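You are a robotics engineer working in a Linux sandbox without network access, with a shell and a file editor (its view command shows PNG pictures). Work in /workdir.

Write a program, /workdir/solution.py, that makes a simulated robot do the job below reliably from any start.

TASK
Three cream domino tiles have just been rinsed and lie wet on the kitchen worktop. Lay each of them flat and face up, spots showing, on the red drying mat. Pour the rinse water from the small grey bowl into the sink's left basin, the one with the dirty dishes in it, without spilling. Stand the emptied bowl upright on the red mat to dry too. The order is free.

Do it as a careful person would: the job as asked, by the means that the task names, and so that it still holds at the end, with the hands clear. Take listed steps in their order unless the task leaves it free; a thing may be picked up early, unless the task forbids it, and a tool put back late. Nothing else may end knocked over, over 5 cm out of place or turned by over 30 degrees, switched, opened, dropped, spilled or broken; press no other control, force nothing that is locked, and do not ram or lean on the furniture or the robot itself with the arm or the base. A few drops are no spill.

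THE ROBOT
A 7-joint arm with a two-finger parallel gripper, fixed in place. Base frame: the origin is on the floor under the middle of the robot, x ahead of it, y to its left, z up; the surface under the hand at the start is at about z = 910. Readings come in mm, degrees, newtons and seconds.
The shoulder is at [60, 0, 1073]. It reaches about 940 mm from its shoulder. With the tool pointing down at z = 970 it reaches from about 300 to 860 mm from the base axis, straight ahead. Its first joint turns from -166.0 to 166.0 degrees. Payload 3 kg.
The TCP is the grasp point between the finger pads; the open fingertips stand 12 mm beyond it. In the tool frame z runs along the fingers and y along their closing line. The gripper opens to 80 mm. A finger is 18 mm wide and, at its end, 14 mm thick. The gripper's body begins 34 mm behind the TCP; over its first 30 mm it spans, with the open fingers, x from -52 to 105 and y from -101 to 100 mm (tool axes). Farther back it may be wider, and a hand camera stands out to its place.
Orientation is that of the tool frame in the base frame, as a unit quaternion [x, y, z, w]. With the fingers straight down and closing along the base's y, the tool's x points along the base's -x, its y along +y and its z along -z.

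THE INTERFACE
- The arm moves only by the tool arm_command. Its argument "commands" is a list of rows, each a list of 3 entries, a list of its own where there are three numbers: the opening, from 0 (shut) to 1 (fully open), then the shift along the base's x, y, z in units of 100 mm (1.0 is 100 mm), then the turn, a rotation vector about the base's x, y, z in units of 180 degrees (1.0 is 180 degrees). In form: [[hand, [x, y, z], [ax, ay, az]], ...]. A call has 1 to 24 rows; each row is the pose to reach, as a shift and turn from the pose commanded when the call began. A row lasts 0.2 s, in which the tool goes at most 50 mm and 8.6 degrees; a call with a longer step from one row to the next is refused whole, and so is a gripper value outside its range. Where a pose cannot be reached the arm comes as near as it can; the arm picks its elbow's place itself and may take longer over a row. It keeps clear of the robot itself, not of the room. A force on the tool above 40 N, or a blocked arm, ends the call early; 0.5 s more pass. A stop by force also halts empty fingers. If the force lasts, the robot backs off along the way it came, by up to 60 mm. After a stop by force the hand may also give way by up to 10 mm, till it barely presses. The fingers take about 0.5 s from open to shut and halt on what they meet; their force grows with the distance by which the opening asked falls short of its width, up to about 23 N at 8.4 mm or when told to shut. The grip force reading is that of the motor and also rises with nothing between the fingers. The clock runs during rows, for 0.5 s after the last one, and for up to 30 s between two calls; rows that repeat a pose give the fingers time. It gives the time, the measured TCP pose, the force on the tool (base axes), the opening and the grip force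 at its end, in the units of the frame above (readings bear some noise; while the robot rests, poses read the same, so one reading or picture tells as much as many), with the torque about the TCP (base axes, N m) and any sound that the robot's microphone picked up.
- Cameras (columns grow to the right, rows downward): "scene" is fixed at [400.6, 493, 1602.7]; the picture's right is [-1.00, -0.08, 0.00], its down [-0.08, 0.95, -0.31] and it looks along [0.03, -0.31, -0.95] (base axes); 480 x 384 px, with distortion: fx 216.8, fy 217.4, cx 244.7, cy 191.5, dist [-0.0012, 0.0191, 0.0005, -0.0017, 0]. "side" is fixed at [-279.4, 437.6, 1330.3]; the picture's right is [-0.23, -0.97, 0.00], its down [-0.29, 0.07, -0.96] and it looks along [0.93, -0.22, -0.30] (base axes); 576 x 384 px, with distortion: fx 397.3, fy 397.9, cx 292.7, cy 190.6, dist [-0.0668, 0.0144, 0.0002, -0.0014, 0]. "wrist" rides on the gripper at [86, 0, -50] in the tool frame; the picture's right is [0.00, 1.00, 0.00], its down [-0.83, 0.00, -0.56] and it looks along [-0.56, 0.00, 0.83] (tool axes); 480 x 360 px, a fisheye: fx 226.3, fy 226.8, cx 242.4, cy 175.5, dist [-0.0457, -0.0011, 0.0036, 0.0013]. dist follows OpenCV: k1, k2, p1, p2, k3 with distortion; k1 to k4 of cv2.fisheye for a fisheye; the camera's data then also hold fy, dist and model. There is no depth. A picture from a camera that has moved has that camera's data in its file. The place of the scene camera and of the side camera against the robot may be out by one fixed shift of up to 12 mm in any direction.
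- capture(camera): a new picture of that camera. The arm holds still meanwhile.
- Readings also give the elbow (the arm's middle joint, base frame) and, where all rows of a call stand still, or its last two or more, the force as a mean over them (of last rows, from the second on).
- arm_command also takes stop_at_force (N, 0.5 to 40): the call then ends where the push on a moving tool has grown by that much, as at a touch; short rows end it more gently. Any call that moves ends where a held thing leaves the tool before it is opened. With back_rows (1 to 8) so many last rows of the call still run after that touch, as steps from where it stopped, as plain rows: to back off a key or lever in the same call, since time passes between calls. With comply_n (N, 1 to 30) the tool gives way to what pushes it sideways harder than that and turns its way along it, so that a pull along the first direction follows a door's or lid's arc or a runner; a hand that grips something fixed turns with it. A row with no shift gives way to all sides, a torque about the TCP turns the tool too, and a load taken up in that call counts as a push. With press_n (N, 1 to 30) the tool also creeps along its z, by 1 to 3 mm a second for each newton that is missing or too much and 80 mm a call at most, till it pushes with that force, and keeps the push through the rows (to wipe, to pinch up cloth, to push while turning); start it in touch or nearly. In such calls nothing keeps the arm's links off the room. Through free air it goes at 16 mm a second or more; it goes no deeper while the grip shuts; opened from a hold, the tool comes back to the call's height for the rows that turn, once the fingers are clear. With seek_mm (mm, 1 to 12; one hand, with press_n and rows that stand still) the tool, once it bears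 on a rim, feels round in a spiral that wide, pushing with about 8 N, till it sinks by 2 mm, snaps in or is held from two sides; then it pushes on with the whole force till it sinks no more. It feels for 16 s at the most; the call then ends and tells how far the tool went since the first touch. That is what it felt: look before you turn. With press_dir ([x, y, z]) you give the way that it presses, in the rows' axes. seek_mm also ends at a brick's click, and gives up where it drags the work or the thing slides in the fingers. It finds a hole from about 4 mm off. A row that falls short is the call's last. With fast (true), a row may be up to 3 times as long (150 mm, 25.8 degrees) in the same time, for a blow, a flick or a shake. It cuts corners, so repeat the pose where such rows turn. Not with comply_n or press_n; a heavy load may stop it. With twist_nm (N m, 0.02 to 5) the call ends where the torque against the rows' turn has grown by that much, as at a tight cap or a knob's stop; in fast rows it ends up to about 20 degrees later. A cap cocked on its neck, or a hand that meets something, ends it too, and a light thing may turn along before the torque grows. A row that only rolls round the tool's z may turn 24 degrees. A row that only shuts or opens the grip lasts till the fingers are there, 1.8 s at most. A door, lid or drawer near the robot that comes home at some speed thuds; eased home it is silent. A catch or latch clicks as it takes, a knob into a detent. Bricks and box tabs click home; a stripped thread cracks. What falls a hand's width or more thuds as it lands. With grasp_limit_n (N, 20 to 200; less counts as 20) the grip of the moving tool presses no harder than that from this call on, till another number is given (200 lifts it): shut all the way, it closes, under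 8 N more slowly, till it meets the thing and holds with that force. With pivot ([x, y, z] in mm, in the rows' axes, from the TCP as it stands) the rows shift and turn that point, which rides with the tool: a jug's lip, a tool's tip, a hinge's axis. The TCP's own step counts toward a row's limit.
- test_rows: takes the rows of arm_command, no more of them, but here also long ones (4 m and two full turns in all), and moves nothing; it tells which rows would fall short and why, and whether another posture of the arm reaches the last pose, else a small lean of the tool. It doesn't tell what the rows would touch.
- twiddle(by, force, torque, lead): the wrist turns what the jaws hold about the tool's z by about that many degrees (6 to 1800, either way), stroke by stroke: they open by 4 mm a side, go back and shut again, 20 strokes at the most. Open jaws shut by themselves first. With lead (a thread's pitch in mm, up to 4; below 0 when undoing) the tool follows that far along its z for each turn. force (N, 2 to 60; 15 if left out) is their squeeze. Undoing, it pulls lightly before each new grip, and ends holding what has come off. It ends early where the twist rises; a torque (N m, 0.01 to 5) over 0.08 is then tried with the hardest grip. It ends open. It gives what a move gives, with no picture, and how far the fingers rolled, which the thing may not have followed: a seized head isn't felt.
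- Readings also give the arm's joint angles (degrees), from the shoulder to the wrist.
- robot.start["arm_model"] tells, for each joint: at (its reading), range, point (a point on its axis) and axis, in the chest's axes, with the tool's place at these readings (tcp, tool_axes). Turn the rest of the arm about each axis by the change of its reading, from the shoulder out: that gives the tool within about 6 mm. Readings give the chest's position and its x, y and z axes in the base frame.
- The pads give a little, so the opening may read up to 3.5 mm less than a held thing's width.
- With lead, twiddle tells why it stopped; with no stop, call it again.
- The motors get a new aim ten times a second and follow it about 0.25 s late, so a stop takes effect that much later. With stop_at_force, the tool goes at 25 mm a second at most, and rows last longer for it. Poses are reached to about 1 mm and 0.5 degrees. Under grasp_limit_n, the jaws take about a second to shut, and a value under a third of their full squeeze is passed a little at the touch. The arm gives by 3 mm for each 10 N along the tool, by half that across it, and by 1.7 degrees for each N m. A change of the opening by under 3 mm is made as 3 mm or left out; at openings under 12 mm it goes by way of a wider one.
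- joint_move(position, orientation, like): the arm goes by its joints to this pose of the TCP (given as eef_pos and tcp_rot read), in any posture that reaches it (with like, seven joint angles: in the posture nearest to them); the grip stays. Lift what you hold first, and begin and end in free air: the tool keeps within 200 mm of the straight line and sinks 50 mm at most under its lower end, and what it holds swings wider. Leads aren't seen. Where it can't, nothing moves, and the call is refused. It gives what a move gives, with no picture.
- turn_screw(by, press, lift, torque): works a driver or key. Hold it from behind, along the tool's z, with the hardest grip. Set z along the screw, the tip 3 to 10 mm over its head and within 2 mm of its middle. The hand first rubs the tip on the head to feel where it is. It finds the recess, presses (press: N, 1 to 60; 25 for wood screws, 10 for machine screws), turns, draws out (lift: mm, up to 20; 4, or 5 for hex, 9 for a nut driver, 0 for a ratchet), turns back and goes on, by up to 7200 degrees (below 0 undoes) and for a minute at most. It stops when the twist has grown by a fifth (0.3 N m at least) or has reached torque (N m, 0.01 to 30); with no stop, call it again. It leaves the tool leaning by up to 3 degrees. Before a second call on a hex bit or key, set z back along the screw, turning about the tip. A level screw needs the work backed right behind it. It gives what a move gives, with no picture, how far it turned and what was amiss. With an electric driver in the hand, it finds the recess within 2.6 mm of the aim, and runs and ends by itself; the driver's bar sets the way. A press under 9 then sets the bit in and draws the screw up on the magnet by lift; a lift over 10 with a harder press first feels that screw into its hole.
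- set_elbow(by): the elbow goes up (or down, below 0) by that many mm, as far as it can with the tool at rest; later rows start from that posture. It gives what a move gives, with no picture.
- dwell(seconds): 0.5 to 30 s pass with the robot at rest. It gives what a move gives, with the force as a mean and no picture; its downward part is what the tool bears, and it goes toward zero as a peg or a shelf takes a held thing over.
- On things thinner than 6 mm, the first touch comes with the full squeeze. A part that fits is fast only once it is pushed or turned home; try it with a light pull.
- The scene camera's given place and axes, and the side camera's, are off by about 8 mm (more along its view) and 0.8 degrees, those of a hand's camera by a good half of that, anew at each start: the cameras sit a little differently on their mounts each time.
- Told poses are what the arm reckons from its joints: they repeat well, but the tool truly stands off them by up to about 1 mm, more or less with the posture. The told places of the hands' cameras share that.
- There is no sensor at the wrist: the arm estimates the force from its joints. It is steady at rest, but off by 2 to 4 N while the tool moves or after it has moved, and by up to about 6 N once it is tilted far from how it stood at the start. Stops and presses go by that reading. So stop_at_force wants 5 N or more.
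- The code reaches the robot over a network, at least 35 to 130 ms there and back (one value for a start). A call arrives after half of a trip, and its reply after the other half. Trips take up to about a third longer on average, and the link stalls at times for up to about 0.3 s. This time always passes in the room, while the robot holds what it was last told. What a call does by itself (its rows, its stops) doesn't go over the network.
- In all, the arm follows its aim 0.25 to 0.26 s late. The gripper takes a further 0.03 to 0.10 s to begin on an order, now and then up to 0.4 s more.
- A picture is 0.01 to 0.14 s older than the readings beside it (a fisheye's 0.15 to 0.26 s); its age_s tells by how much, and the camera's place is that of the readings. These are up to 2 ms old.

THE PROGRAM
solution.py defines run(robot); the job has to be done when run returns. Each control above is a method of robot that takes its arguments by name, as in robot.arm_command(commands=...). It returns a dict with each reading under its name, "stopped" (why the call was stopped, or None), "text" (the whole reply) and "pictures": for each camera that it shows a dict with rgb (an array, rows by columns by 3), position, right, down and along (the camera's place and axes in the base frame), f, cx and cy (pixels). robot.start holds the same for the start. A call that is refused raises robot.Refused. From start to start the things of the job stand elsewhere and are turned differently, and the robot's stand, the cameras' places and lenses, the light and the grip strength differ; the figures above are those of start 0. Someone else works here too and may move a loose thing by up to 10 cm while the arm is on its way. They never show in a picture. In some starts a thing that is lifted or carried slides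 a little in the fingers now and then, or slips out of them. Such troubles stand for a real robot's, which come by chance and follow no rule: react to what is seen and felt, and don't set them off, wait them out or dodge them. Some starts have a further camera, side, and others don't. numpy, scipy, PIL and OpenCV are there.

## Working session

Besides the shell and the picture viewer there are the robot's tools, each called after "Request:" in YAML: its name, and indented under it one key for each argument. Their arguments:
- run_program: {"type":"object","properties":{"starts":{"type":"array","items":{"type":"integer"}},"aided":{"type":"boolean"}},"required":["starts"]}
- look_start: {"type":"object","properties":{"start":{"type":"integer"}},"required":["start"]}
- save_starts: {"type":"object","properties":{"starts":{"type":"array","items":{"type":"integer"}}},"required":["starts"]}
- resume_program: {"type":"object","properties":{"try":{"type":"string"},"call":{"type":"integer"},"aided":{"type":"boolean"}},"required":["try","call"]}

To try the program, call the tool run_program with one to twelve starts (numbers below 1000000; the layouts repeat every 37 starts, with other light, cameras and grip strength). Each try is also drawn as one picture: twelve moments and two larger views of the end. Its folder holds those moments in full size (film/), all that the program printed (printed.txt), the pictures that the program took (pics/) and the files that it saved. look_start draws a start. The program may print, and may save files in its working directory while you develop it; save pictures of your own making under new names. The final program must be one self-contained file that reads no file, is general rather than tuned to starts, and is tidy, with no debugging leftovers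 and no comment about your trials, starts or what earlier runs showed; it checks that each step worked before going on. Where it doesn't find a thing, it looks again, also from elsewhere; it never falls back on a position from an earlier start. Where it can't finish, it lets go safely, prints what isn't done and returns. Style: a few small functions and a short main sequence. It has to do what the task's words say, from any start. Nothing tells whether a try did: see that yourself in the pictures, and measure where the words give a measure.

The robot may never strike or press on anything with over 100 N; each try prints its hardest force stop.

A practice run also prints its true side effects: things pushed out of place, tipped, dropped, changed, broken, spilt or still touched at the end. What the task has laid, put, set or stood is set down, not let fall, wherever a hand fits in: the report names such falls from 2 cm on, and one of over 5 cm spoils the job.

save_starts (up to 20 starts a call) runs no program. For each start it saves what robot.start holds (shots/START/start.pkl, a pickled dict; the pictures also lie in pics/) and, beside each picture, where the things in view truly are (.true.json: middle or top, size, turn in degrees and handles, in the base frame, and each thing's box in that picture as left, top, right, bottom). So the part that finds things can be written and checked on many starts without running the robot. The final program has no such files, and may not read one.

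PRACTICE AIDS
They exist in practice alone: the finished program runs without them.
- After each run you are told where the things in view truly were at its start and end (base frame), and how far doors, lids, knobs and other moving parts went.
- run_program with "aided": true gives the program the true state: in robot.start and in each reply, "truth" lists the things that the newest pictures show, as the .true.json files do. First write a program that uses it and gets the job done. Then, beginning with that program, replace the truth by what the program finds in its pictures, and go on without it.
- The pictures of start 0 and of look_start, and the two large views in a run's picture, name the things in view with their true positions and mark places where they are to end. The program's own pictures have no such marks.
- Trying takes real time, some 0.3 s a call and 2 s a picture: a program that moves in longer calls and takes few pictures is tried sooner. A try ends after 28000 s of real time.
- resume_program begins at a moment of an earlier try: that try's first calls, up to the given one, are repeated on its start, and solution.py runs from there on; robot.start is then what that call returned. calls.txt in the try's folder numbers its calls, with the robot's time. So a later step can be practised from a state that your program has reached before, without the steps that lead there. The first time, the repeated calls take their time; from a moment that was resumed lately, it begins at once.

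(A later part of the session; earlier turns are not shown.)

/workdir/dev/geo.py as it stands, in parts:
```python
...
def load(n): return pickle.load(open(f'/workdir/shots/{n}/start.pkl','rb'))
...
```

Request:
run_program:
  starts: [20,21,22,23,24,25,26,27,28,29]

```text
start 20: the program ran to its end; ended at 265 s after 156 calls; force stops 0; side effects: none; picture: runs/013_start20/film.png
truly, at the start (base frame, mm): domino middle [468.0, 439.0, 914.0], turned 26.0 degrees; drying mat middle [720.0, 300.0, 912.0], turned -180.0 degrees; domino middle [439.0, 505.0, 914.0], turned -180.0 degrees; domino middle [359.0, 764.0, 914.0], turned -163.0 degrees; small bowl middle [410.0, 186.0, 937.0], turned -156.0 degrees; left sink bowl middle [615.0, -80.0, 810.0], turned -90.0 degrees
truly, at the end (base frame, mm): domino middle [626.0, 413.0, 918.0], turned 0.0 degrees; drying mat middle [720.0, 300.0, 912.0], turned 180.0 degrees; domino middle [560.0, 413.0, 918.0], turned -179.0 degrees; domino middle [692.0, 412.0, 918.0], turned 179.0 degrees; small bowl middle [730.0, 220.0, 941.0], turned -164.0 degrees; left sink bowl middle [615.0, -80.0, 810.0], turned -90.0 degrees
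truly, parts that move: container cupboard drawer slides from 0 (shut) to 420 (open) mm: 0 at the start, 0 to 0 on the way, 0 at the end; disposal switch turns from -25 (shut) to 25 (open) degrees: -25 at the start, -25 to -25 on the way, -25 at the end; faucet spout turns from -50 (shut) to 50 (open) degrees: 41 at the start, 41 to 41 on the way, 41 at the end; faucet lever turns from 0 (shut) to 30 (open) degrees: -0 at the start, -0 to -0 on the way, -0 at the end
Looking again: a move was stopped in row 11: the held thing left the tool; the commanded pose is now the measured one
Done.

start 21: the program ran to its end; ended at 217 s after 123 calls; force stops 0; side effects: none; picture: runs/013_start21/film.png
truly, at the start (base frame, mm): domino middle [533.0, 433.0, 914.0], turned 117.0 degrees; drying mat middle [770.0, 300.0, 912.0], turned 180.0 degrees; domino middle [489.0, 505.0, 914.0], turned 180.0 degrees; domino middle [440.0, 720.0, 914.0], turned -151.0 degrees; small bowl middle [444.0, 262.0, 937.0], turned 163.0 degrees; left sink bowl middle [665.0, -80.0, 810.0], turned -90.0 degrees
truly, at the end (base frame, mm): domino middle [675.0, 412.0, 918.0], turned 180.0 degrees; drying mat middle [770.0, 300.0, 912.0], turned 180.0 degrees; domino middle [610.0, 413.0, 918.0], turned 180.0 degrees; domino middle [741.0, 410.0, 918.0], turned 180.0 degrees; small bowl middle [786.0, 214.0, 941.0], turned 165.0 degrees; left sink bowl middle [665.0, -80.0, 810.0], turned -90.0 degrees; disposal switch middle [397.0, 340.0, 767.0], turned to -25.0 degrees (shut -25.0, open 25.0)
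truly, parts that move: container cupboard drawer slides from 0 (shut) to 420 (open) mm: 0 at the start, 0 to 0 on the way, 0 at the end; disposal switch turns from -25 (shut) to 25 (open) degrees: -25 at the start, -25 to -25 on the way, -25 at the end; dishwasher start button slides from 0 (shut) to 2 (open) mm: -0 at the start, -0 to -0 on the way, -0 at the end; faucet spout turns from -50 (shut) to 50 (open) degrees: 41 at the start, 41 to 41 on the way, 41 at the end; faucet lever turns from 0 (shut) to 30 (open) degrees: -0 at the start, -0 to -0 on the way, -0 at the end; speaker louder key slides from 0 (shut) to 2 (open) mm: -0 at the start, -0 to -0 on the way, -0 at the end; speaker quieter key slides from 0 (shut) to 2 (open) mm: -0 at the start, -0 to -0 on the way, -0 at the end
Done.

start 22: the program ran to its end; ended at 246 s after 137 calls; force stops 0; side effects: none; picture: runs/013_start22/film.png
truly, at the start (base frame, mm): domino middle [360.0, 427.0, 914.0], turned 43.0 degrees; drying mat middle [720.0, 300.0, 912.0], turned -180.0 degrees; domino middle [439.0, 505.0, 914.0], turned -180.0 degrees; domino middle [362.0, 513.0, 914.0], turned 177.0 degrees; small bowl middle [406.0, 210.0, 937.0], turned 165.0 degrees; left sink bowl middle [615.0, -80.0, 810.0], turned -90.0 degrees
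truly, at the end (base frame, mm): domino middle [562.0, 412.0, 918.0], turned 0.0 degrees; drying mat middle [720.0, 300.0, 912.0], turned 180.0 degrees; domino middle [628.0, 411.0, 918.0], turned -180.0 degrees; domino middle [594.0, 311.0, 918.0], turned 90.0 degrees; small bowl middle [728.0, 218.0, 941.0], turned 165.0 degrees; left sink bowl middle [615.0, -80.0, 810.0], turned -90.0 degrees
truly, parts that move: container cupboard drawer slides from 0 (shut) to 420 (open) mm: 0 at the start, 0 to 0 on the way, 0 at the end; disposal switch turns from -25 (shut) to 25 (open) degrees: -25 at the start, -25 to -25 on the way, -25 at the end; faucet spout turns from -50 (shut) to 50 (open) degrees: 41 at the start, 41 to 41 on the way, 41 at the end; faucet lever turns from 0 (shut) to 30 (open) degrees: -0 at the start, -0 to -0 on the way, -0 at the end
Looking again: a move was stopped in row 11: the held thing left the tool; the commanded pose is now the measured one
Done.

start 23: the program ran to its end; ended at 203 s after 114 calls; force stops 0; side effects: none; picture: runs/013_start23/film.png
truly, at the start (base frame, mm): domino middle [353.0, 337.0, 914.0], turned -131.0 degrees; drying mat middle [720.0, 250.0, 912.0], turned -180.0 degrees; domino middle [439.0, 455.0, 914.0], turned -180.0 degrees; domino middle [390.0, 612.0, 914.0], turned 175.0 degrees; small bowl middle [394.0, 145.0, 937.0], turned -43.0 degrees; left sink bowl middle [615.0, -130.0, 810.0], turned -90.0 degrees
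truly, at the end (base frame, mm): domino middle [560.0, 364.0, 918.0], turned 180.0 degrees; drying mat middle [720.0, 250.0, 912.0], turned 180.0 degrees; domino middle [626.0, 364.0, 918.0], turned 180.0 degrees; domino middle [726.0, 363.0, 918.0], turned -180.0 degrees; small bowl middle [729.0, 167.0, 941.0], turned -45.0 degrees; left sink bowl middle [615.0, -130.0, 810.0], turned -90.0 degrees
truly, parts that move: container cupboard drawer slides from 0 (shut) to 420 (open) mm: 0 at the start, 0 to 0 on the way, 0 at the end; disposal switch turns from -25 (shut) to 25 (open) degrees: -25 at the start, -25 to -25 on the way, -25 at the end; faucet spout turns from -50 (shut) to 50 (open) degrees: 41 at the start, 41 to 41 on the way, 41 at the end; faucet lever turns from 0 (shut) to 30 (open) degrees: -0 at the start, -0 to -0 on the way, -0 at the end; speaker louder key slides from 0 (shut) to 2 (open) mm: -0 at the start, -0 to -0 on the way, -0 at the end
Done.

start 24: the program ran to its end; ended at 210 s after 114 calls; force stops 0; side effects: none; picture: runs/013_start24/film.png
truly, at the start (base frame, mm): domino middle [430.0, 484.0, 914.0], turned 120.0 degrees; drying mat middle [720.0, 350.0, 912.0], turned -180.0 degrees; domino middle [439.0, 555.0, 914.0], turned -180.0 degrees; domino middle [232.0, 706.0, 914.0], turned 143.0 degrees; small bowl middle [438.0, 250.0, 937.0], turned -95.0 degrees; left sink bowl middle [615.0, -30.0, 810.0], turned -90.0 degrees
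truly, at the end (base frame, mm): domino middle [626.0, 460.0, 918.0], turned 180.0 degrees; drying mat middle [720.0, 350.0, 912.0], turned 180.0 degrees; domino middle [560.0, 459.0, 918.0], turned -180.0 degrees; domino middle [593.0, 361.0, 918.0], turned 90.0 degrees; small bowl middle [726.0, 266.0, 941.0], turned -102.0 degrees; left sink bowl middle [615.0, -30.0, 810.0], turned -90.0 degrees
truly, parts that move: disposal switch turns from -25 (shut) to 25 (open) degrees: -25 at the start, -25 to -25 on the way, -25 at the end; faucet spout turns from -50 (shut) to 50 (open) degrees: 41 at the start, 41 to 41 on the way, 41 at the end; faucet lever turns from 0 (shut) to 30 (open) degrees: -0 at the start, -0 to -0 on the way, -0 at the end; container cupboard drawer slides from 0 (shut) to 420 (open) mm: 0 at the start, 0 to 0 on the way, 0 at the end
Done.

start 25: the program ran to its end; ended at 211 s after 125 calls; force stops 0; side effects: none; picture: runs/013_start25/film.png
truly, at the start (base frame, mm): domino middle [521.0, 252.0, 914.0], turned -93.0 degrees; drying mat middle [770.0, 250.0, 912.0], turned 180.0 degrees; domino middle [489.0, 455.0, 914.0], turned 180.0 degrees; domino middle [311.0, 655.0, 914.0], turned -2.0 degrees; small bowl middle [475.0, 135.0, 937.0], turned -22.0 degrees; left sink bowl middle [665.0, -130.0, 810.0], turned -90.0 degrees
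truly, at the end (base frame, mm): domino middle [677.0, 362.0, 918.0], turned -91.0 degrees; drying mat middle [770.0, 250.0, 912.0], turned 180.0 degrees; domino middle [609.0, 362.0, 918.0], turned -180.0 degrees; domino middle [641.0, 230.0, 918.0], turned -89.0 degrees; small bowl middle [777.0, 170.0, 941.0], turned -19.0 degrees; left sink bowl middle [665.0, -130.0, 810.0], turned -90.0 degrees; disposal switch middle [397.0, 290.0, 767.0], turned to -25.0 degrees (shut -25.0, open 25.0)
truly, parts that move: disposal switch turns from -25 (shut) to 25 (open) degrees: -25 at the start, -25 to -25 on the way, -25 at the end; container cupboard drawer slides from 0 (shut) to 420 (open) mm: 0 at the start, 0 to 0 on the way, 0 at the end; faucet spout turns from -50 (shut) to 50 (open) degrees: 41 at the start, 41 to 41 on the way, 41 at the end; faucet lever turns from 0 (shut) to 30 (open) degrees: -0 at the start, -0 to -0 on the way, -0 at the end; speaker louder key slides from 0 (shut) to 2 (open) mm: -0 at the start, -0 to -0 on the way, -0 at the end
Done.

start 26: the program ran to its end; ended at 207 s after 122 calls; force stops 0; side effects: none; picture: runs/013_start26/film.png
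truly, at the start (base frame, mm): domino middle [452.0, 372.0, 914.0], turned -56.0 degrees; drying mat middle [720.0, 250.0, 912.0], turned 180.0 degrees; domino middle [439.0, 455.0, 914.0], turned 180.0 degrees; domino middle [334.0, 736.0, 914.0], turned -179.0 degrees; small bowl middle [418.0, 172.0, 937.0], turned -98.0 degrees; left sink bowl middle [615.0, -130.0, 810.0], turned -90.0 degrees; faucet spout middle [739.0, -418.0, 1191.0], turned to 41.0 degrees (shut -50.0, open 50.0)
truly, at the end (base frame, mm): domino middle [628.0, 363.0, 918.0], turned 0.0 degrees; drying mat middle [720.0, 250.0, 912.0], turned 180.0 degrees; domino middle [561.0, 363.0, 918.0], turned -180.0 degrees; domino middle [727.0, 362.0, 918.0], turned 180.0 degrees; small bowl middle [728.0, 169.0, 941.0], turned -105.0 degrees; left sink bowl middle [615.0, -130.0, 810.0], turned -90.0 degrees; disposal switch middle [347.0, 290.0, 767.0], turned to -25.0 degrees (shut -25.0, open 25.0)
truly, parts that move: faucet spout turns from -50 (shut) to 50 (open) degrees: 41 at the start, 41 to 41 on the way, 41 at the end; disposal switch turns from -25 (shut) to 25 (open) degrees: -25 at the start, -25 to -25 on the way, -25 at the end; container cupboard drawer slides from 0 (shut) to 420 (open) mm: 0 at the start, 0 to 0 on the way, 0 at the end; faucet lever turns from 0 (shut) to 30 (open) degrees: -0 at the start, -0 to -0 on the way, -0 at the end; speaker louder key slides from 0 (shut) to 2 (open) mm: -0 at the start, -0 to -0 on the way, -0 at the end; speaker quieter key slides from 0 (shut) to 2 (open) mm: -0 at the start, -0 to -0 on the way, -0 at the end; speaker play key slides from 0 (shut) to 2 (open) mm: -0 at the start, -0 to -0 on the way, -0 at the end
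Done.

start 27: the program ran to its end; ended at 204 s after 117 calls; force stops 0; side effects: none; picture: runs/013_start27/film.png
truly, at the start (base frame, mm): domino middle [463.0, 343.0, 914.0], turned -124.0 degrees; drying mat middle [770.0, 300.0, 912.0], turned 180.0 degrees; domino middle [489.0, 505.0, 914.0], turned 180.0 degrees; domino middle [416.0, 697.0, 914.0], turned -166.0 degrees; small bowl middle [490.0, 236.0, 937.0], turned 171.0 degrees; left sink bowl middle [665.0, -80.0, 810.0], turned -90.0 degrees
truly, at the end (base frame, mm): domino middle [677.0, 411.0, 918.0], turned 180.0 degrees; drying mat middle [770.0, 300.0, 912.0], turned 180.0 degrees; domino middle [610.0, 412.0, 918.0], turned 180.0 degrees; domino middle [610.0, 280.0, 918.0], turned 89.0 degrees; small bowl middle [776.0, 217.0, 941.0], turned 165.0 degrees; left sink bowl middle [665.0, -80.0, 810.0], turned -90.0 degrees
truly, parts that move: container cupboard drawer slides from 0 (shut) to 420 (open) mm: 0 at the start, 0 to 0 on the way, 0 at the end; disposal switch turns from -25 (shut) to 25 (open) degrees: -25 at the start, -25 to -25 on the way, -25 at the end; faucet spout turns from -50 (shut) to 50 (open) degrees: 41 at the start, 41 to 41 on the way, 41 at the end; faucet lever turns from 0 (shut) to 30 (open) degrees: -0 at the start, -0 to -0 on the way, -0 at the end
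Done.

start 28: the program ran to its end; ended at 227 s after 122 calls; force stops 0; side effects: none; picture: runs/013_start28/film.png
truly, at the start (base frame, mm): domino middle [433.0, 431.0, 914.0], turned -134.0 degrees; drying mat middle [670.0, 300.0, 912.0], turned 180.0 degrees; domino middle [389.0, 505.0, 914.0], turned 180.0 degrees; domino middle [356.0, 805.0, 914.0], turned -68.0 degrees; small bowl middle [343.0, 270.0, 937.0], turned -8.0 degrees; left sink bowl middle [565.0, -80.0, 810.0], turned -90.0 degrees; disposal switch middle [297.0, 340.0, 767.0], turned to -25.0 degrees (shut -25.0, open 25.0)
truly, at the end (base frame, mm): domino middle [577.0, 415.0, 918.0], turned -180.0 degrees; drying mat middle [670.0, 300.0, 912.0], turned 180.0 degrees; domino middle [511.0, 413.0, 918.0], turned 180.0 degrees; domino middle [643.0, 414.0, 918.0], turned -90.0 degrees; small bowl middle [679.0, 220.0, 941.0], turned -15.0 degrees; left sink bowl middle [565.0, -80.0, 810.0], turned -90.0 degrees
truly, parts that move: disposal switch turns from -25 (shut) to 25 (open) degrees: -25 at the start, -25 to -25 on the way, -25 at the end; faucet spout turns from -50 (shut) to 50 (open) degrees: 41 at the start, 41 to 41 on the way, 41 at the end; container cupboard drawer slides from 0 (shut) to 420 (open) mm: 0 at the start, 0 to 0 on the way, 0 at the end; faucet lever turns from 0 (shut) to 30 (open) degrees: -0 at the start, -0 to -0 on the way, -0 at the end
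Done.

start 29: the program ran to its end; ended at 242 s after 141 calls; force stops 0; side effects: none; picture: runs/013_start29/film.png
truly, at the start (base frame, mm): domino middle [346.0, 392.0, 914.0], turned -18.0 degrees; drying mat middle [720.0, 250.0, 912.0], turned -180.0 degrees; domino middle [439.0, 455.0, 914.0], turned -180.0 degrees; domino middle [525.0, 482.0, 914.0], turned -87.0 degrees; small bowl middle [388.0, 224.0, 937.0], turned 145.0 degrees; left sink bowl middle [615.0, -130.0, 810.0], turned -90.0 degrees
truly, at the end (base frame, mm): domino middle [593.0, 298.0, 918.0], turned -90.0 degrees; drying mat middle [720.0, 250.0, 912.0], turned 180.0 degrees; domino middle [562.0, 361.0, 918.0], turned 180.0 degrees; domino middle [628.0, 361.0, 918.0], turned -90.0 degrees; small bowl middle [728.0, 167.0, 941.0], turned 136.0 degrees; left sink bowl middle [615.0, -130.0, 810.0], turned -90.0 degrees
truly, parts that move: container cupboard drawer slides from 0 (shut) to 420 (open) mm: 0 at the start, 0 to 0 on the way, 0 at the end; disposal switch turns from -25 (shut) to 25 (open) degrees: -25 at the start, -25 to -25 on the way, -25 at the end; faucet spout turns from -50 (shut) to 50 (open) degrees: 41 at the start, 41 to 41 on the way, 41 at the end; faucet lever turns from 0 (shut) to 30 (open) degrees: -0 at the start, -0 to -0 on the way, -0 at the end; speaker louder key slides from 0 (shut) to 2 (open) mm: -0 at the start, -0 to -0 on the way, -0 at the end; speaker quieter key slides from 0 (shut) to 2 (open) mm: -0 at the start, -0 to -0 on the way, -0 at the end
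Looking again: a move was stopped in row 10: the held thing left the tool; the commanded pose is now the measured one
Done.
```

```bash
cd /workdir/dev; ls ../runs/013_start20/pics | head -4; cat > endpics.py <<'E'
import sys,glob,json,cv2,numpy as np
cells=[]
for d in sorted(glob.glob(f'/workdir/runs/{sys.argv[1]}_start*'),key=lambda s:int(s.split('start')[1])):
    fs=[f for f in sorted(glob.glob(d+'/pics/*wrist*.png'))]
    J=[json.load(open(f[:-4]+'.json')) for f in fs]
    P=np.array([j['position'] for j in J]); A=np.array([j['along'] for j in J])
    # the tipped view is the one looking most nearly level; the set-down view follows the last carry view
    k=int(np.argmax(A[:,2])); b=next(i for i in range(k+2,len(fs)) if P[i,2]>P[k+1,2]+20)
    low=[i for i in range(b+1,len(fs)) if P[i,2]<1060]
    a=cv2.resize(cv2.imread(fs[b])[60:330,190:460],(200,200),interpolation=cv2.INTER_AREA)
    # last laid tile view plus the others
    t=cv2.resize(cv2.imread(fs[low[-1]])[60:330,40:440],(296,200),interpolation=cv2.INTER_AREA)
    c=np.hstack([a,t]); cv2.putText(c,d.split('start')[1],(4,20),0,0.7,(0,255,255),2); cells.append(c)
while len(cells)%3: cells.append(np.zeros_like(cells[0]))
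cv2.imwrite('/workdir/dev/v.png',np.vstack([np.hstack(cells[i:i+3]) for i in range(0,len(cells),3)]))
E
python3 endpics.py 013
```

```text
000_scene.json
000_scene.png
000_side.json
000_side.png
```

View /workdir/dev/v.png

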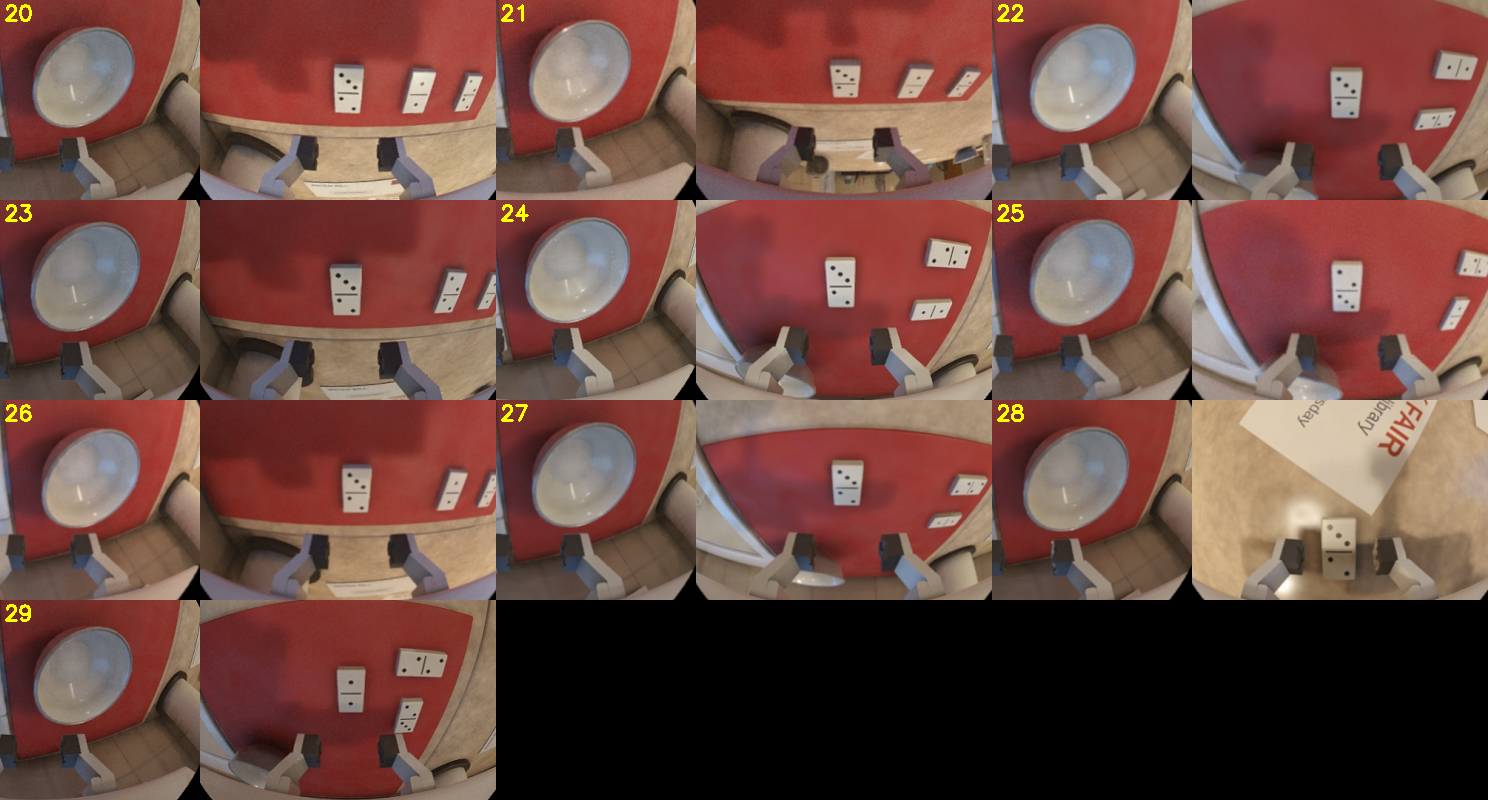

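Request:
run_program:
  starts: [30,31,32,33,34,35,36]

```text
start 30: the program ran to its end; ended at 200 s after 116 calls; force stops 0; side effects: none; picture: runs/014_start30/film.png
truly, at the start (base frame, mm): domino middle [479.0, 338.0, 914.0], turned 90.0 degrees; drying mat middle [720.0, 250.0, 912.0], turned -180.0 degrees; domino middle [439.0, 455.0, 914.0], turned -180.0 degrees; domino middle [489.0, 511.0, 914.0], turned 2.0 degrees; small bowl middle [372.0, 176.0, 937.0], turned -1.0 degrees; left sink bowl middle [615.0, -130.0, 810.0], turned -90.0 degrees
truly, at the end (base frame, mm): domino middle [628.0, 362.0, 918.0], turned 90.0 degrees; drying mat middle [720.0, 250.0, 912.0], turned 180.0 degrees; domino middle [562.0, 361.0, 918.0], turned -180.0 degrees; domino middle [728.0, 362.0, 918.0], turned 0.0 degrees; small bowl middle [728.0, 167.0, 941.0], turned -3.0 degrees; left sink bowl middle [615.0, -130.0, 810.0], turned -90.0 degrees; disposal switch middle [347.0, 290.0, 767.0], turned to -25.0 degrees (shut -25.0, open 25.0)
truly, parts that move: disposal switch turns from -25 (shut) to 25 (open) degrees: -25 at the start, -25 to -25 on the way, -25 at the end; container cupboard drawer slides from 0 (shut) to 420 (open) mm: 0 at the start, 0 to 0 on the way, 0 at the end; faucet spout turns from -50 (shut) to 50 (open) degrees: 41 at the start, 41 to 41 on the way, 41 at the end; faucet lever turns from 0 (shut) to 30 (open) degrees: -0 at the start, -0 to -0 on the way, -0 at the end; speaker louder key slides from 0 (shut) to 2 (open) mm: -0 at the start, -0 to -0 on the way, -0 at the end; speaker quieter key slides from 0 (shut) to 2 (open) mm: -0 at the start, -0 to -0 on the way, -0 at the end
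Done.

start 31: the program ran to its end; ended at 195 s after 115 calls; force stops 0; side effects: none; picture: runs/014_start31/film.png
truly, at the start (base frame, mm): domino middle [488.0, 435.0, 914.0], turned -32.0 degrees; drying mat middle [770.0, 300.0, 912.0], turned 180.0 degrees; domino middle [489.0, 505.0, 914.0], turned 180.0 degrees; domino middle [563.0, 536.0, 914.0], turned -133.0 degrees; small bowl middle [468.0, 278.0, 937.0], turned -166.0 degrees; left sink bowl middle [665.0, -80.0, 810.0], turned -90.0 degrees
truly, at the end (base frame, mm): domino middle [674.0, 414.0, 918.0], turned 0.0 degrees; drying mat middle [770.0, 300.0, 912.0], turned 180.0 degrees; domino middle [643.0, 281.0, 918.0], turned 90.0 degrees; domino middle [608.0, 413.0, 918.0], turned 180.0 degrees; small bowl middle [777.0, 216.0, 941.0], turned -166.0 degrees; left sink bowl middle [665.0, -80.0, 810.0], turned -90.0 degrees; disposal switch middle [397.0, 340.0, 767.0], turned to -25.0 degrees (shut -25.0, open 25.0)
truly, parts that move: disposal switch turns from -25 (shut) to 25 (open) degrees: -25 at the start, -25 to -25 on the way, -25 at the end; container cupboard drawer slides from 0 (shut) to 420 (open) mm: 0 at the start, 0 to 0 on the way, 0 at the end; faucet spout turns from -50 (shut) to 50 (open) degrees: 41 at the start, 41 to 41 on the way, 41 at the end; faucet lever turns from 0 (shut) to 30 (open) degrees: -0 at the start, -0 to -0 on the way, -0 at the end
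Done.

start 32: the program ran to its end; ended at 197 s after 115 calls; force stops 0; side effects: none; picture: runs/014_start32/film.png
truly, at the start (base frame, mm): domino middle [411.0, 416.0, 914.0], turned 37.0 degrees; drying mat middle [720.0, 300.0, 912.0], turned -180.0 degrees; domino middle [439.0, 505.0, 914.0], turned -180.0 degrees; domino middle [585.0, 562.0, 914.0], turned 39.0 degrees; small bowl middle [435.0, 276.0, 937.0], turned 78.0 degrees; left sink bowl middle [615.0, -80.0, 810.0], turned -90.0 degrees
truly, at the end (base frame, mm): domino middle [561.0, 412.0, 918.0], turned -1.0 degrees; drying mat middle [720.0, 300.0, 912.0], turned 180.0 degrees; domino middle [594.0, 279.0, 918.0], turned 90.0 degrees; domino middle [626.0, 412.0, 918.0], turned 0.0 degrees; small bowl middle [728.0, 217.0, 941.0], turned 76.0 degrees; left sink bowl middle [615.0, -80.0, 810.0], turned -90.0 degrees
truly, parts that move: disposal switch turns from -25 (shut) to 25 (open) degrees: -25 at the start, -25 to -25 on the way, -25 at the end; faucet spout turns from -50 (shut) to 50 (open) degrees: 41 at the start, 41 to 41 on the way, 41 at the end; faucet lever turns from 0 (shut) to 30 (open) degrees: -0 at the start, -0 to -0 on the way, -0 at the end; speaker louder key slides from 0 (shut) to 2 (open) mm: -0 at the start, -0 to -0 on the way, -0 at the end; speaker quieter key slides from 0 (shut) to 2 (open) mm: -0 at the start, -0 to -0 on the way, -0 at the end; speaker play key slides from 0 (shut) to 2 (open) mm: -0 at the start, -0 to -0 on the way, -0 at the end; speaker power key slides from 0 (shut) to 2 (open) mm: -0 at the start, -0 to -0 on the way, -0 at the end; container cupboard drawer slides from 0 (shut) to 420 (open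) mm: 0 at the start, 0 to 0 on the way, 0 at the end
Done.

start 33: the program ran to its end; ended at 222 s after 131 calls; force stops 0; side effects: none; picture: runs/014_start33/film.png
truly, at the start (base frame, mm): domino middle [54.0, 569.0, 914.0], turned -6.0 degrees; drying mat middle [332.0, 686.0, 912.0], turned -135.0 degrees; domino middle [-12.0, 632.0, 914.0], turned -135.0 degrees; domino middle [123.0, 768.0, 914.0], turned 123.0 degrees; small bowl middle [126.0, 457.0, 937.0], turned 156.0 degrees; left sink bowl middle [527.0, 343.0, 810.0], turned -45.0 degrees; juice jug middle [-462.0, 603.0, 970.0], turned 25.0 degrees
truly, at the end (base frame, mm): domino middle [139.0, 653.0, 918.0], turned 45.0 degrees; drying mat middle [332.0, 686.0, 912.0], turned -135.0 degrees; domino middle [258.0, 583.0, 918.0], turned 135.0 degrees; domino middle [191.0, 700.0, 918.0], turned 135.0 degrees; small bowl middle [403.0, 642.0, 941.0], turned 158.0 degrees; left sink bowl middle [527.0, 343.0, 810.0], turned -45.0 degrees; faucet spout middle [818.0, 228.0, 1191.0], turned to 41.0 degrees (shut -50.0, open 50.0)
truly, parts that move: faucet spout turns from -50 (shut) to 50 (open) degrees: 41 at the start, 41 to 41 on the way, 41 at the end; faucet lever turns from 0 (shut) to 30 (open) degrees: -0 at the start, -0 to -0 on the way, -0 at the end; container cupboard drawer slides from 0 (shut) to 420 (open) mm: 0 at the start, 0 to 0 on the way, 0 at the end
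Looking again: a tile is not seen face up where it was laid
Looking again: a tile is not seen face up where it was laid
Done.

start 34: the program ran to its end; ended at 252 s after 149 calls; force stops 0; side effects: none; picture: runs/014_start34/film.png
truly, at the start (base frame, mm): domino middle [427.0, 353.0, 914.0], turned -19.0 degrees; drying mat middle [720.0, 300.0, 912.0], turned -180.0 degrees; domino middle [439.0, 505.0, 914.0], turned -180.0 degrees; domino middle [484.0, 668.0, 914.0], turned -109.0 degrees; small bowl middle [400.0, 219.0, 937.0], turned 178.0 degrees; left sink bowl middle [615.0, -80.0, 810.0], turned -90.0 degrees; disposal switch middle [347.0, 340.0, 767.0], turned to -25.0 degrees (shut -25.0, open 25.0)
truly, at the end (base frame, mm): domino middle [626.0, 414.0, 918.0], turned 0.0 degrees; drying mat middle [720.0, 300.0, 912.0], turned 180.0 degrees; domino middle [560.0, 412.0, 918.0], turned 180.0 degrees; domino middle [692.0, 411.0, 918.0], turned -180.0 degrees; small bowl middle [730.0, 218.0, 941.0], turned 176.0 degrees; left sink bowl middle [615.0, -80.0, 810.0], turned -90.0 degrees; disposal switch middle [347.0, 340.0, 767.0], turned to -25.0 degrees (shut -25.0, open 25.0)
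truly, parts that move: disposal switch turns from -25 (shut) to 25 (open) degrees: -25 at the start, -25 to -25 on the way, -25 at the end; container cupboard drawer slides from 0 (shut) to 420 (open) mm: 0 at the start, 0 to 0 on the way, 0 at the end; faucet spout turns from -50 (shut) to 50 (open) degrees: 41 at the start, 41 to 41 on the way, 41 at the end; faucet lever turns from 0 (shut) to 30 (open) degrees: -0 at the start, -0 to -0 on the way, -0 at the end; speaker quieter key slides from 0 (shut) to 2 (open) mm: -0 at the start, -0 to -0 on the way, -0 at the end; speaker play key slides from 0 (shut) to 2 (open) mm: -0 at the start, -0 to -0 on the way, -0 at the end
Looking again: a move was stopped in row 9: the held thing left the tool; the commanded pose is now the measured one
Done.

start 35: the program ran to its end; ended at 251 s after 141 calls; force stops 0; side effects: none; picture: runs/014_start35/film.png
truly, at the start (base frame, mm): domino middle [420.0, 358.0, 914.0], turned 53.0 degrees; drying mat middle [720.0, 300.0, 912.0], turned -180.0 degrees; domino middle [439.0, 505.0, 914.0], turned -180.0 degrees; domino middle [515.0, 541.0, 914.0], turned 35.0 degrees; small bowl middle [400.0, 241.0, 937.0], turned -11.0 degrees; left sink bowl middle [615.0, -80.0, 810.0], turned -90.0 degrees
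truly, at the end (base frame, mm): domino middle [626.0, 413.0, 918.0], turned 0.0 degrees; drying mat middle [720.0, 300.0, 912.0], turned 180.0 degrees; domino middle [592.0, 279.0, 918.0], turned 91.0 degrees; domino middle [561.0, 413.0, 918.0], turned 0.0 degrees; small bowl middle [729.0, 217.0, 941.0], turned -15.0 degrees; left sink bowl middle [615.0, -80.0, 810.0], turned -90.0 degrees; disposal switch middle [347.0, 340.0, 767.0], turned to -25.0 degrees (shut -25.0, open 25.0)
truly, parts that move: disposal switch turns from -25 (shut) to 25 (open) degrees: -25 at the start, -25 to -25 on the way, -25 at the end; faucet spout turns from -50 (shut) to 50 (open) degrees: 41 at the start, 41 to 41 on the way, 41 at the end; faucet lever turns from 0 (shut) to 30 (open) degrees: -0 at the start, -0 to -0 on the way, -0 at the end; speaker louder key slides from 0 (shut) to 2 (open) mm: -0 at the start, -0 to -0 on the way, -0 at the end; speaker quieter key slides from 0 (shut) to 2 (open) mm: -0 at the start, -0 to -0 on the way, -0 at the end; container cupboard drawer slides from 0 (shut) to 420 (open) mm: 0 at the start, 0 to 0 on the way, 0 at the end
Looking again: a move was stopped in row 12: the held thing left the tool; the commanded pose is now the measured one
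Done.

start 36: the program ran to its end; ended at 198 s after 112 calls; force stops 0; side effects: none; picture: runs/014_start36/film.png
truly, at the start (base frame, mm): domino middle [324.0, 421.0, 914.0], turned -60.0 degrees; drying mat middle [670.0, 250.0, 912.0], turned 180.0 degrees; domino middle [389.0, 455.0, 914.0], turned 180.0 degrees; domino middle [398.0, 583.0, 914.0], turned -112.0 degrees; small bowl middle [370.0, 149.0, 937.0], turned -126.0 degrees; left sink bowl middle [565.0, -130.0, 810.0], turned -90.0 degrees; juice jug middle [50.0, 753.0, 970.0], turned -20.0 degrees
truly, at the end (base frame, mm): domino middle [512.0, 361.0, 918.0], turned -1.0 degrees; drying mat middle [670.0, 250.0, 912.0], turned 180.0 degrees; domino middle [578.0, 362.0, 918.0], turned -180.0 degrees; domino middle [677.0, 363.0, 918.0], turned 180.0 degrees; small bowl middle [680.0, 170.0, 941.0], turned -131.0 degrees; left sink bowl middle [565.0, -130.0, 810.0], turned -90.0 degrees
truly, parts that move: disposal switch turns from -25 (shut) to 25 (open) degrees: -25 at the start, -25 to -25 on the way, -25 at the end; faucet spout turns from -50 (shut) to 50 (open) degrees: 41 at the start, 41 to 41 on the way, 41 at the end; faucet lever turns from 0 (shut) to 30 (open) degrees: -0 at the start, -0 to -0 on the way, -0 at the end; container cupboard drawer slides from 0 (shut) to 420 (open) mm: 0 at the start, 0 to 0 on the way, 0 at the end
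Done.
```

```bash
cd /workdir/dev
sed -i 's/    low=\[i for i in range(b+1,len(fs)) if P\[i,2\]<1060\]/    low=[i for i in range(b+1,len(fs)) if P[i,2]<1110 and (lambda im:(im[...,2]>1.7*im[...,1]).mean())(cv2.imread(fs[i]).astype(float)[60:260,120:360])>0.6]/' endpics.py
sed -i "s#glob.glob(f'/workdir/runs/{sys.argv\[1\]}_start\*')#sum((glob.glob(f'/workdir/runs/{a}') for a in sys.argv[1:]),[])#" endpics.py; python3 endpics.py '013_start28' '014_start*'
```

```text
(no output)
```

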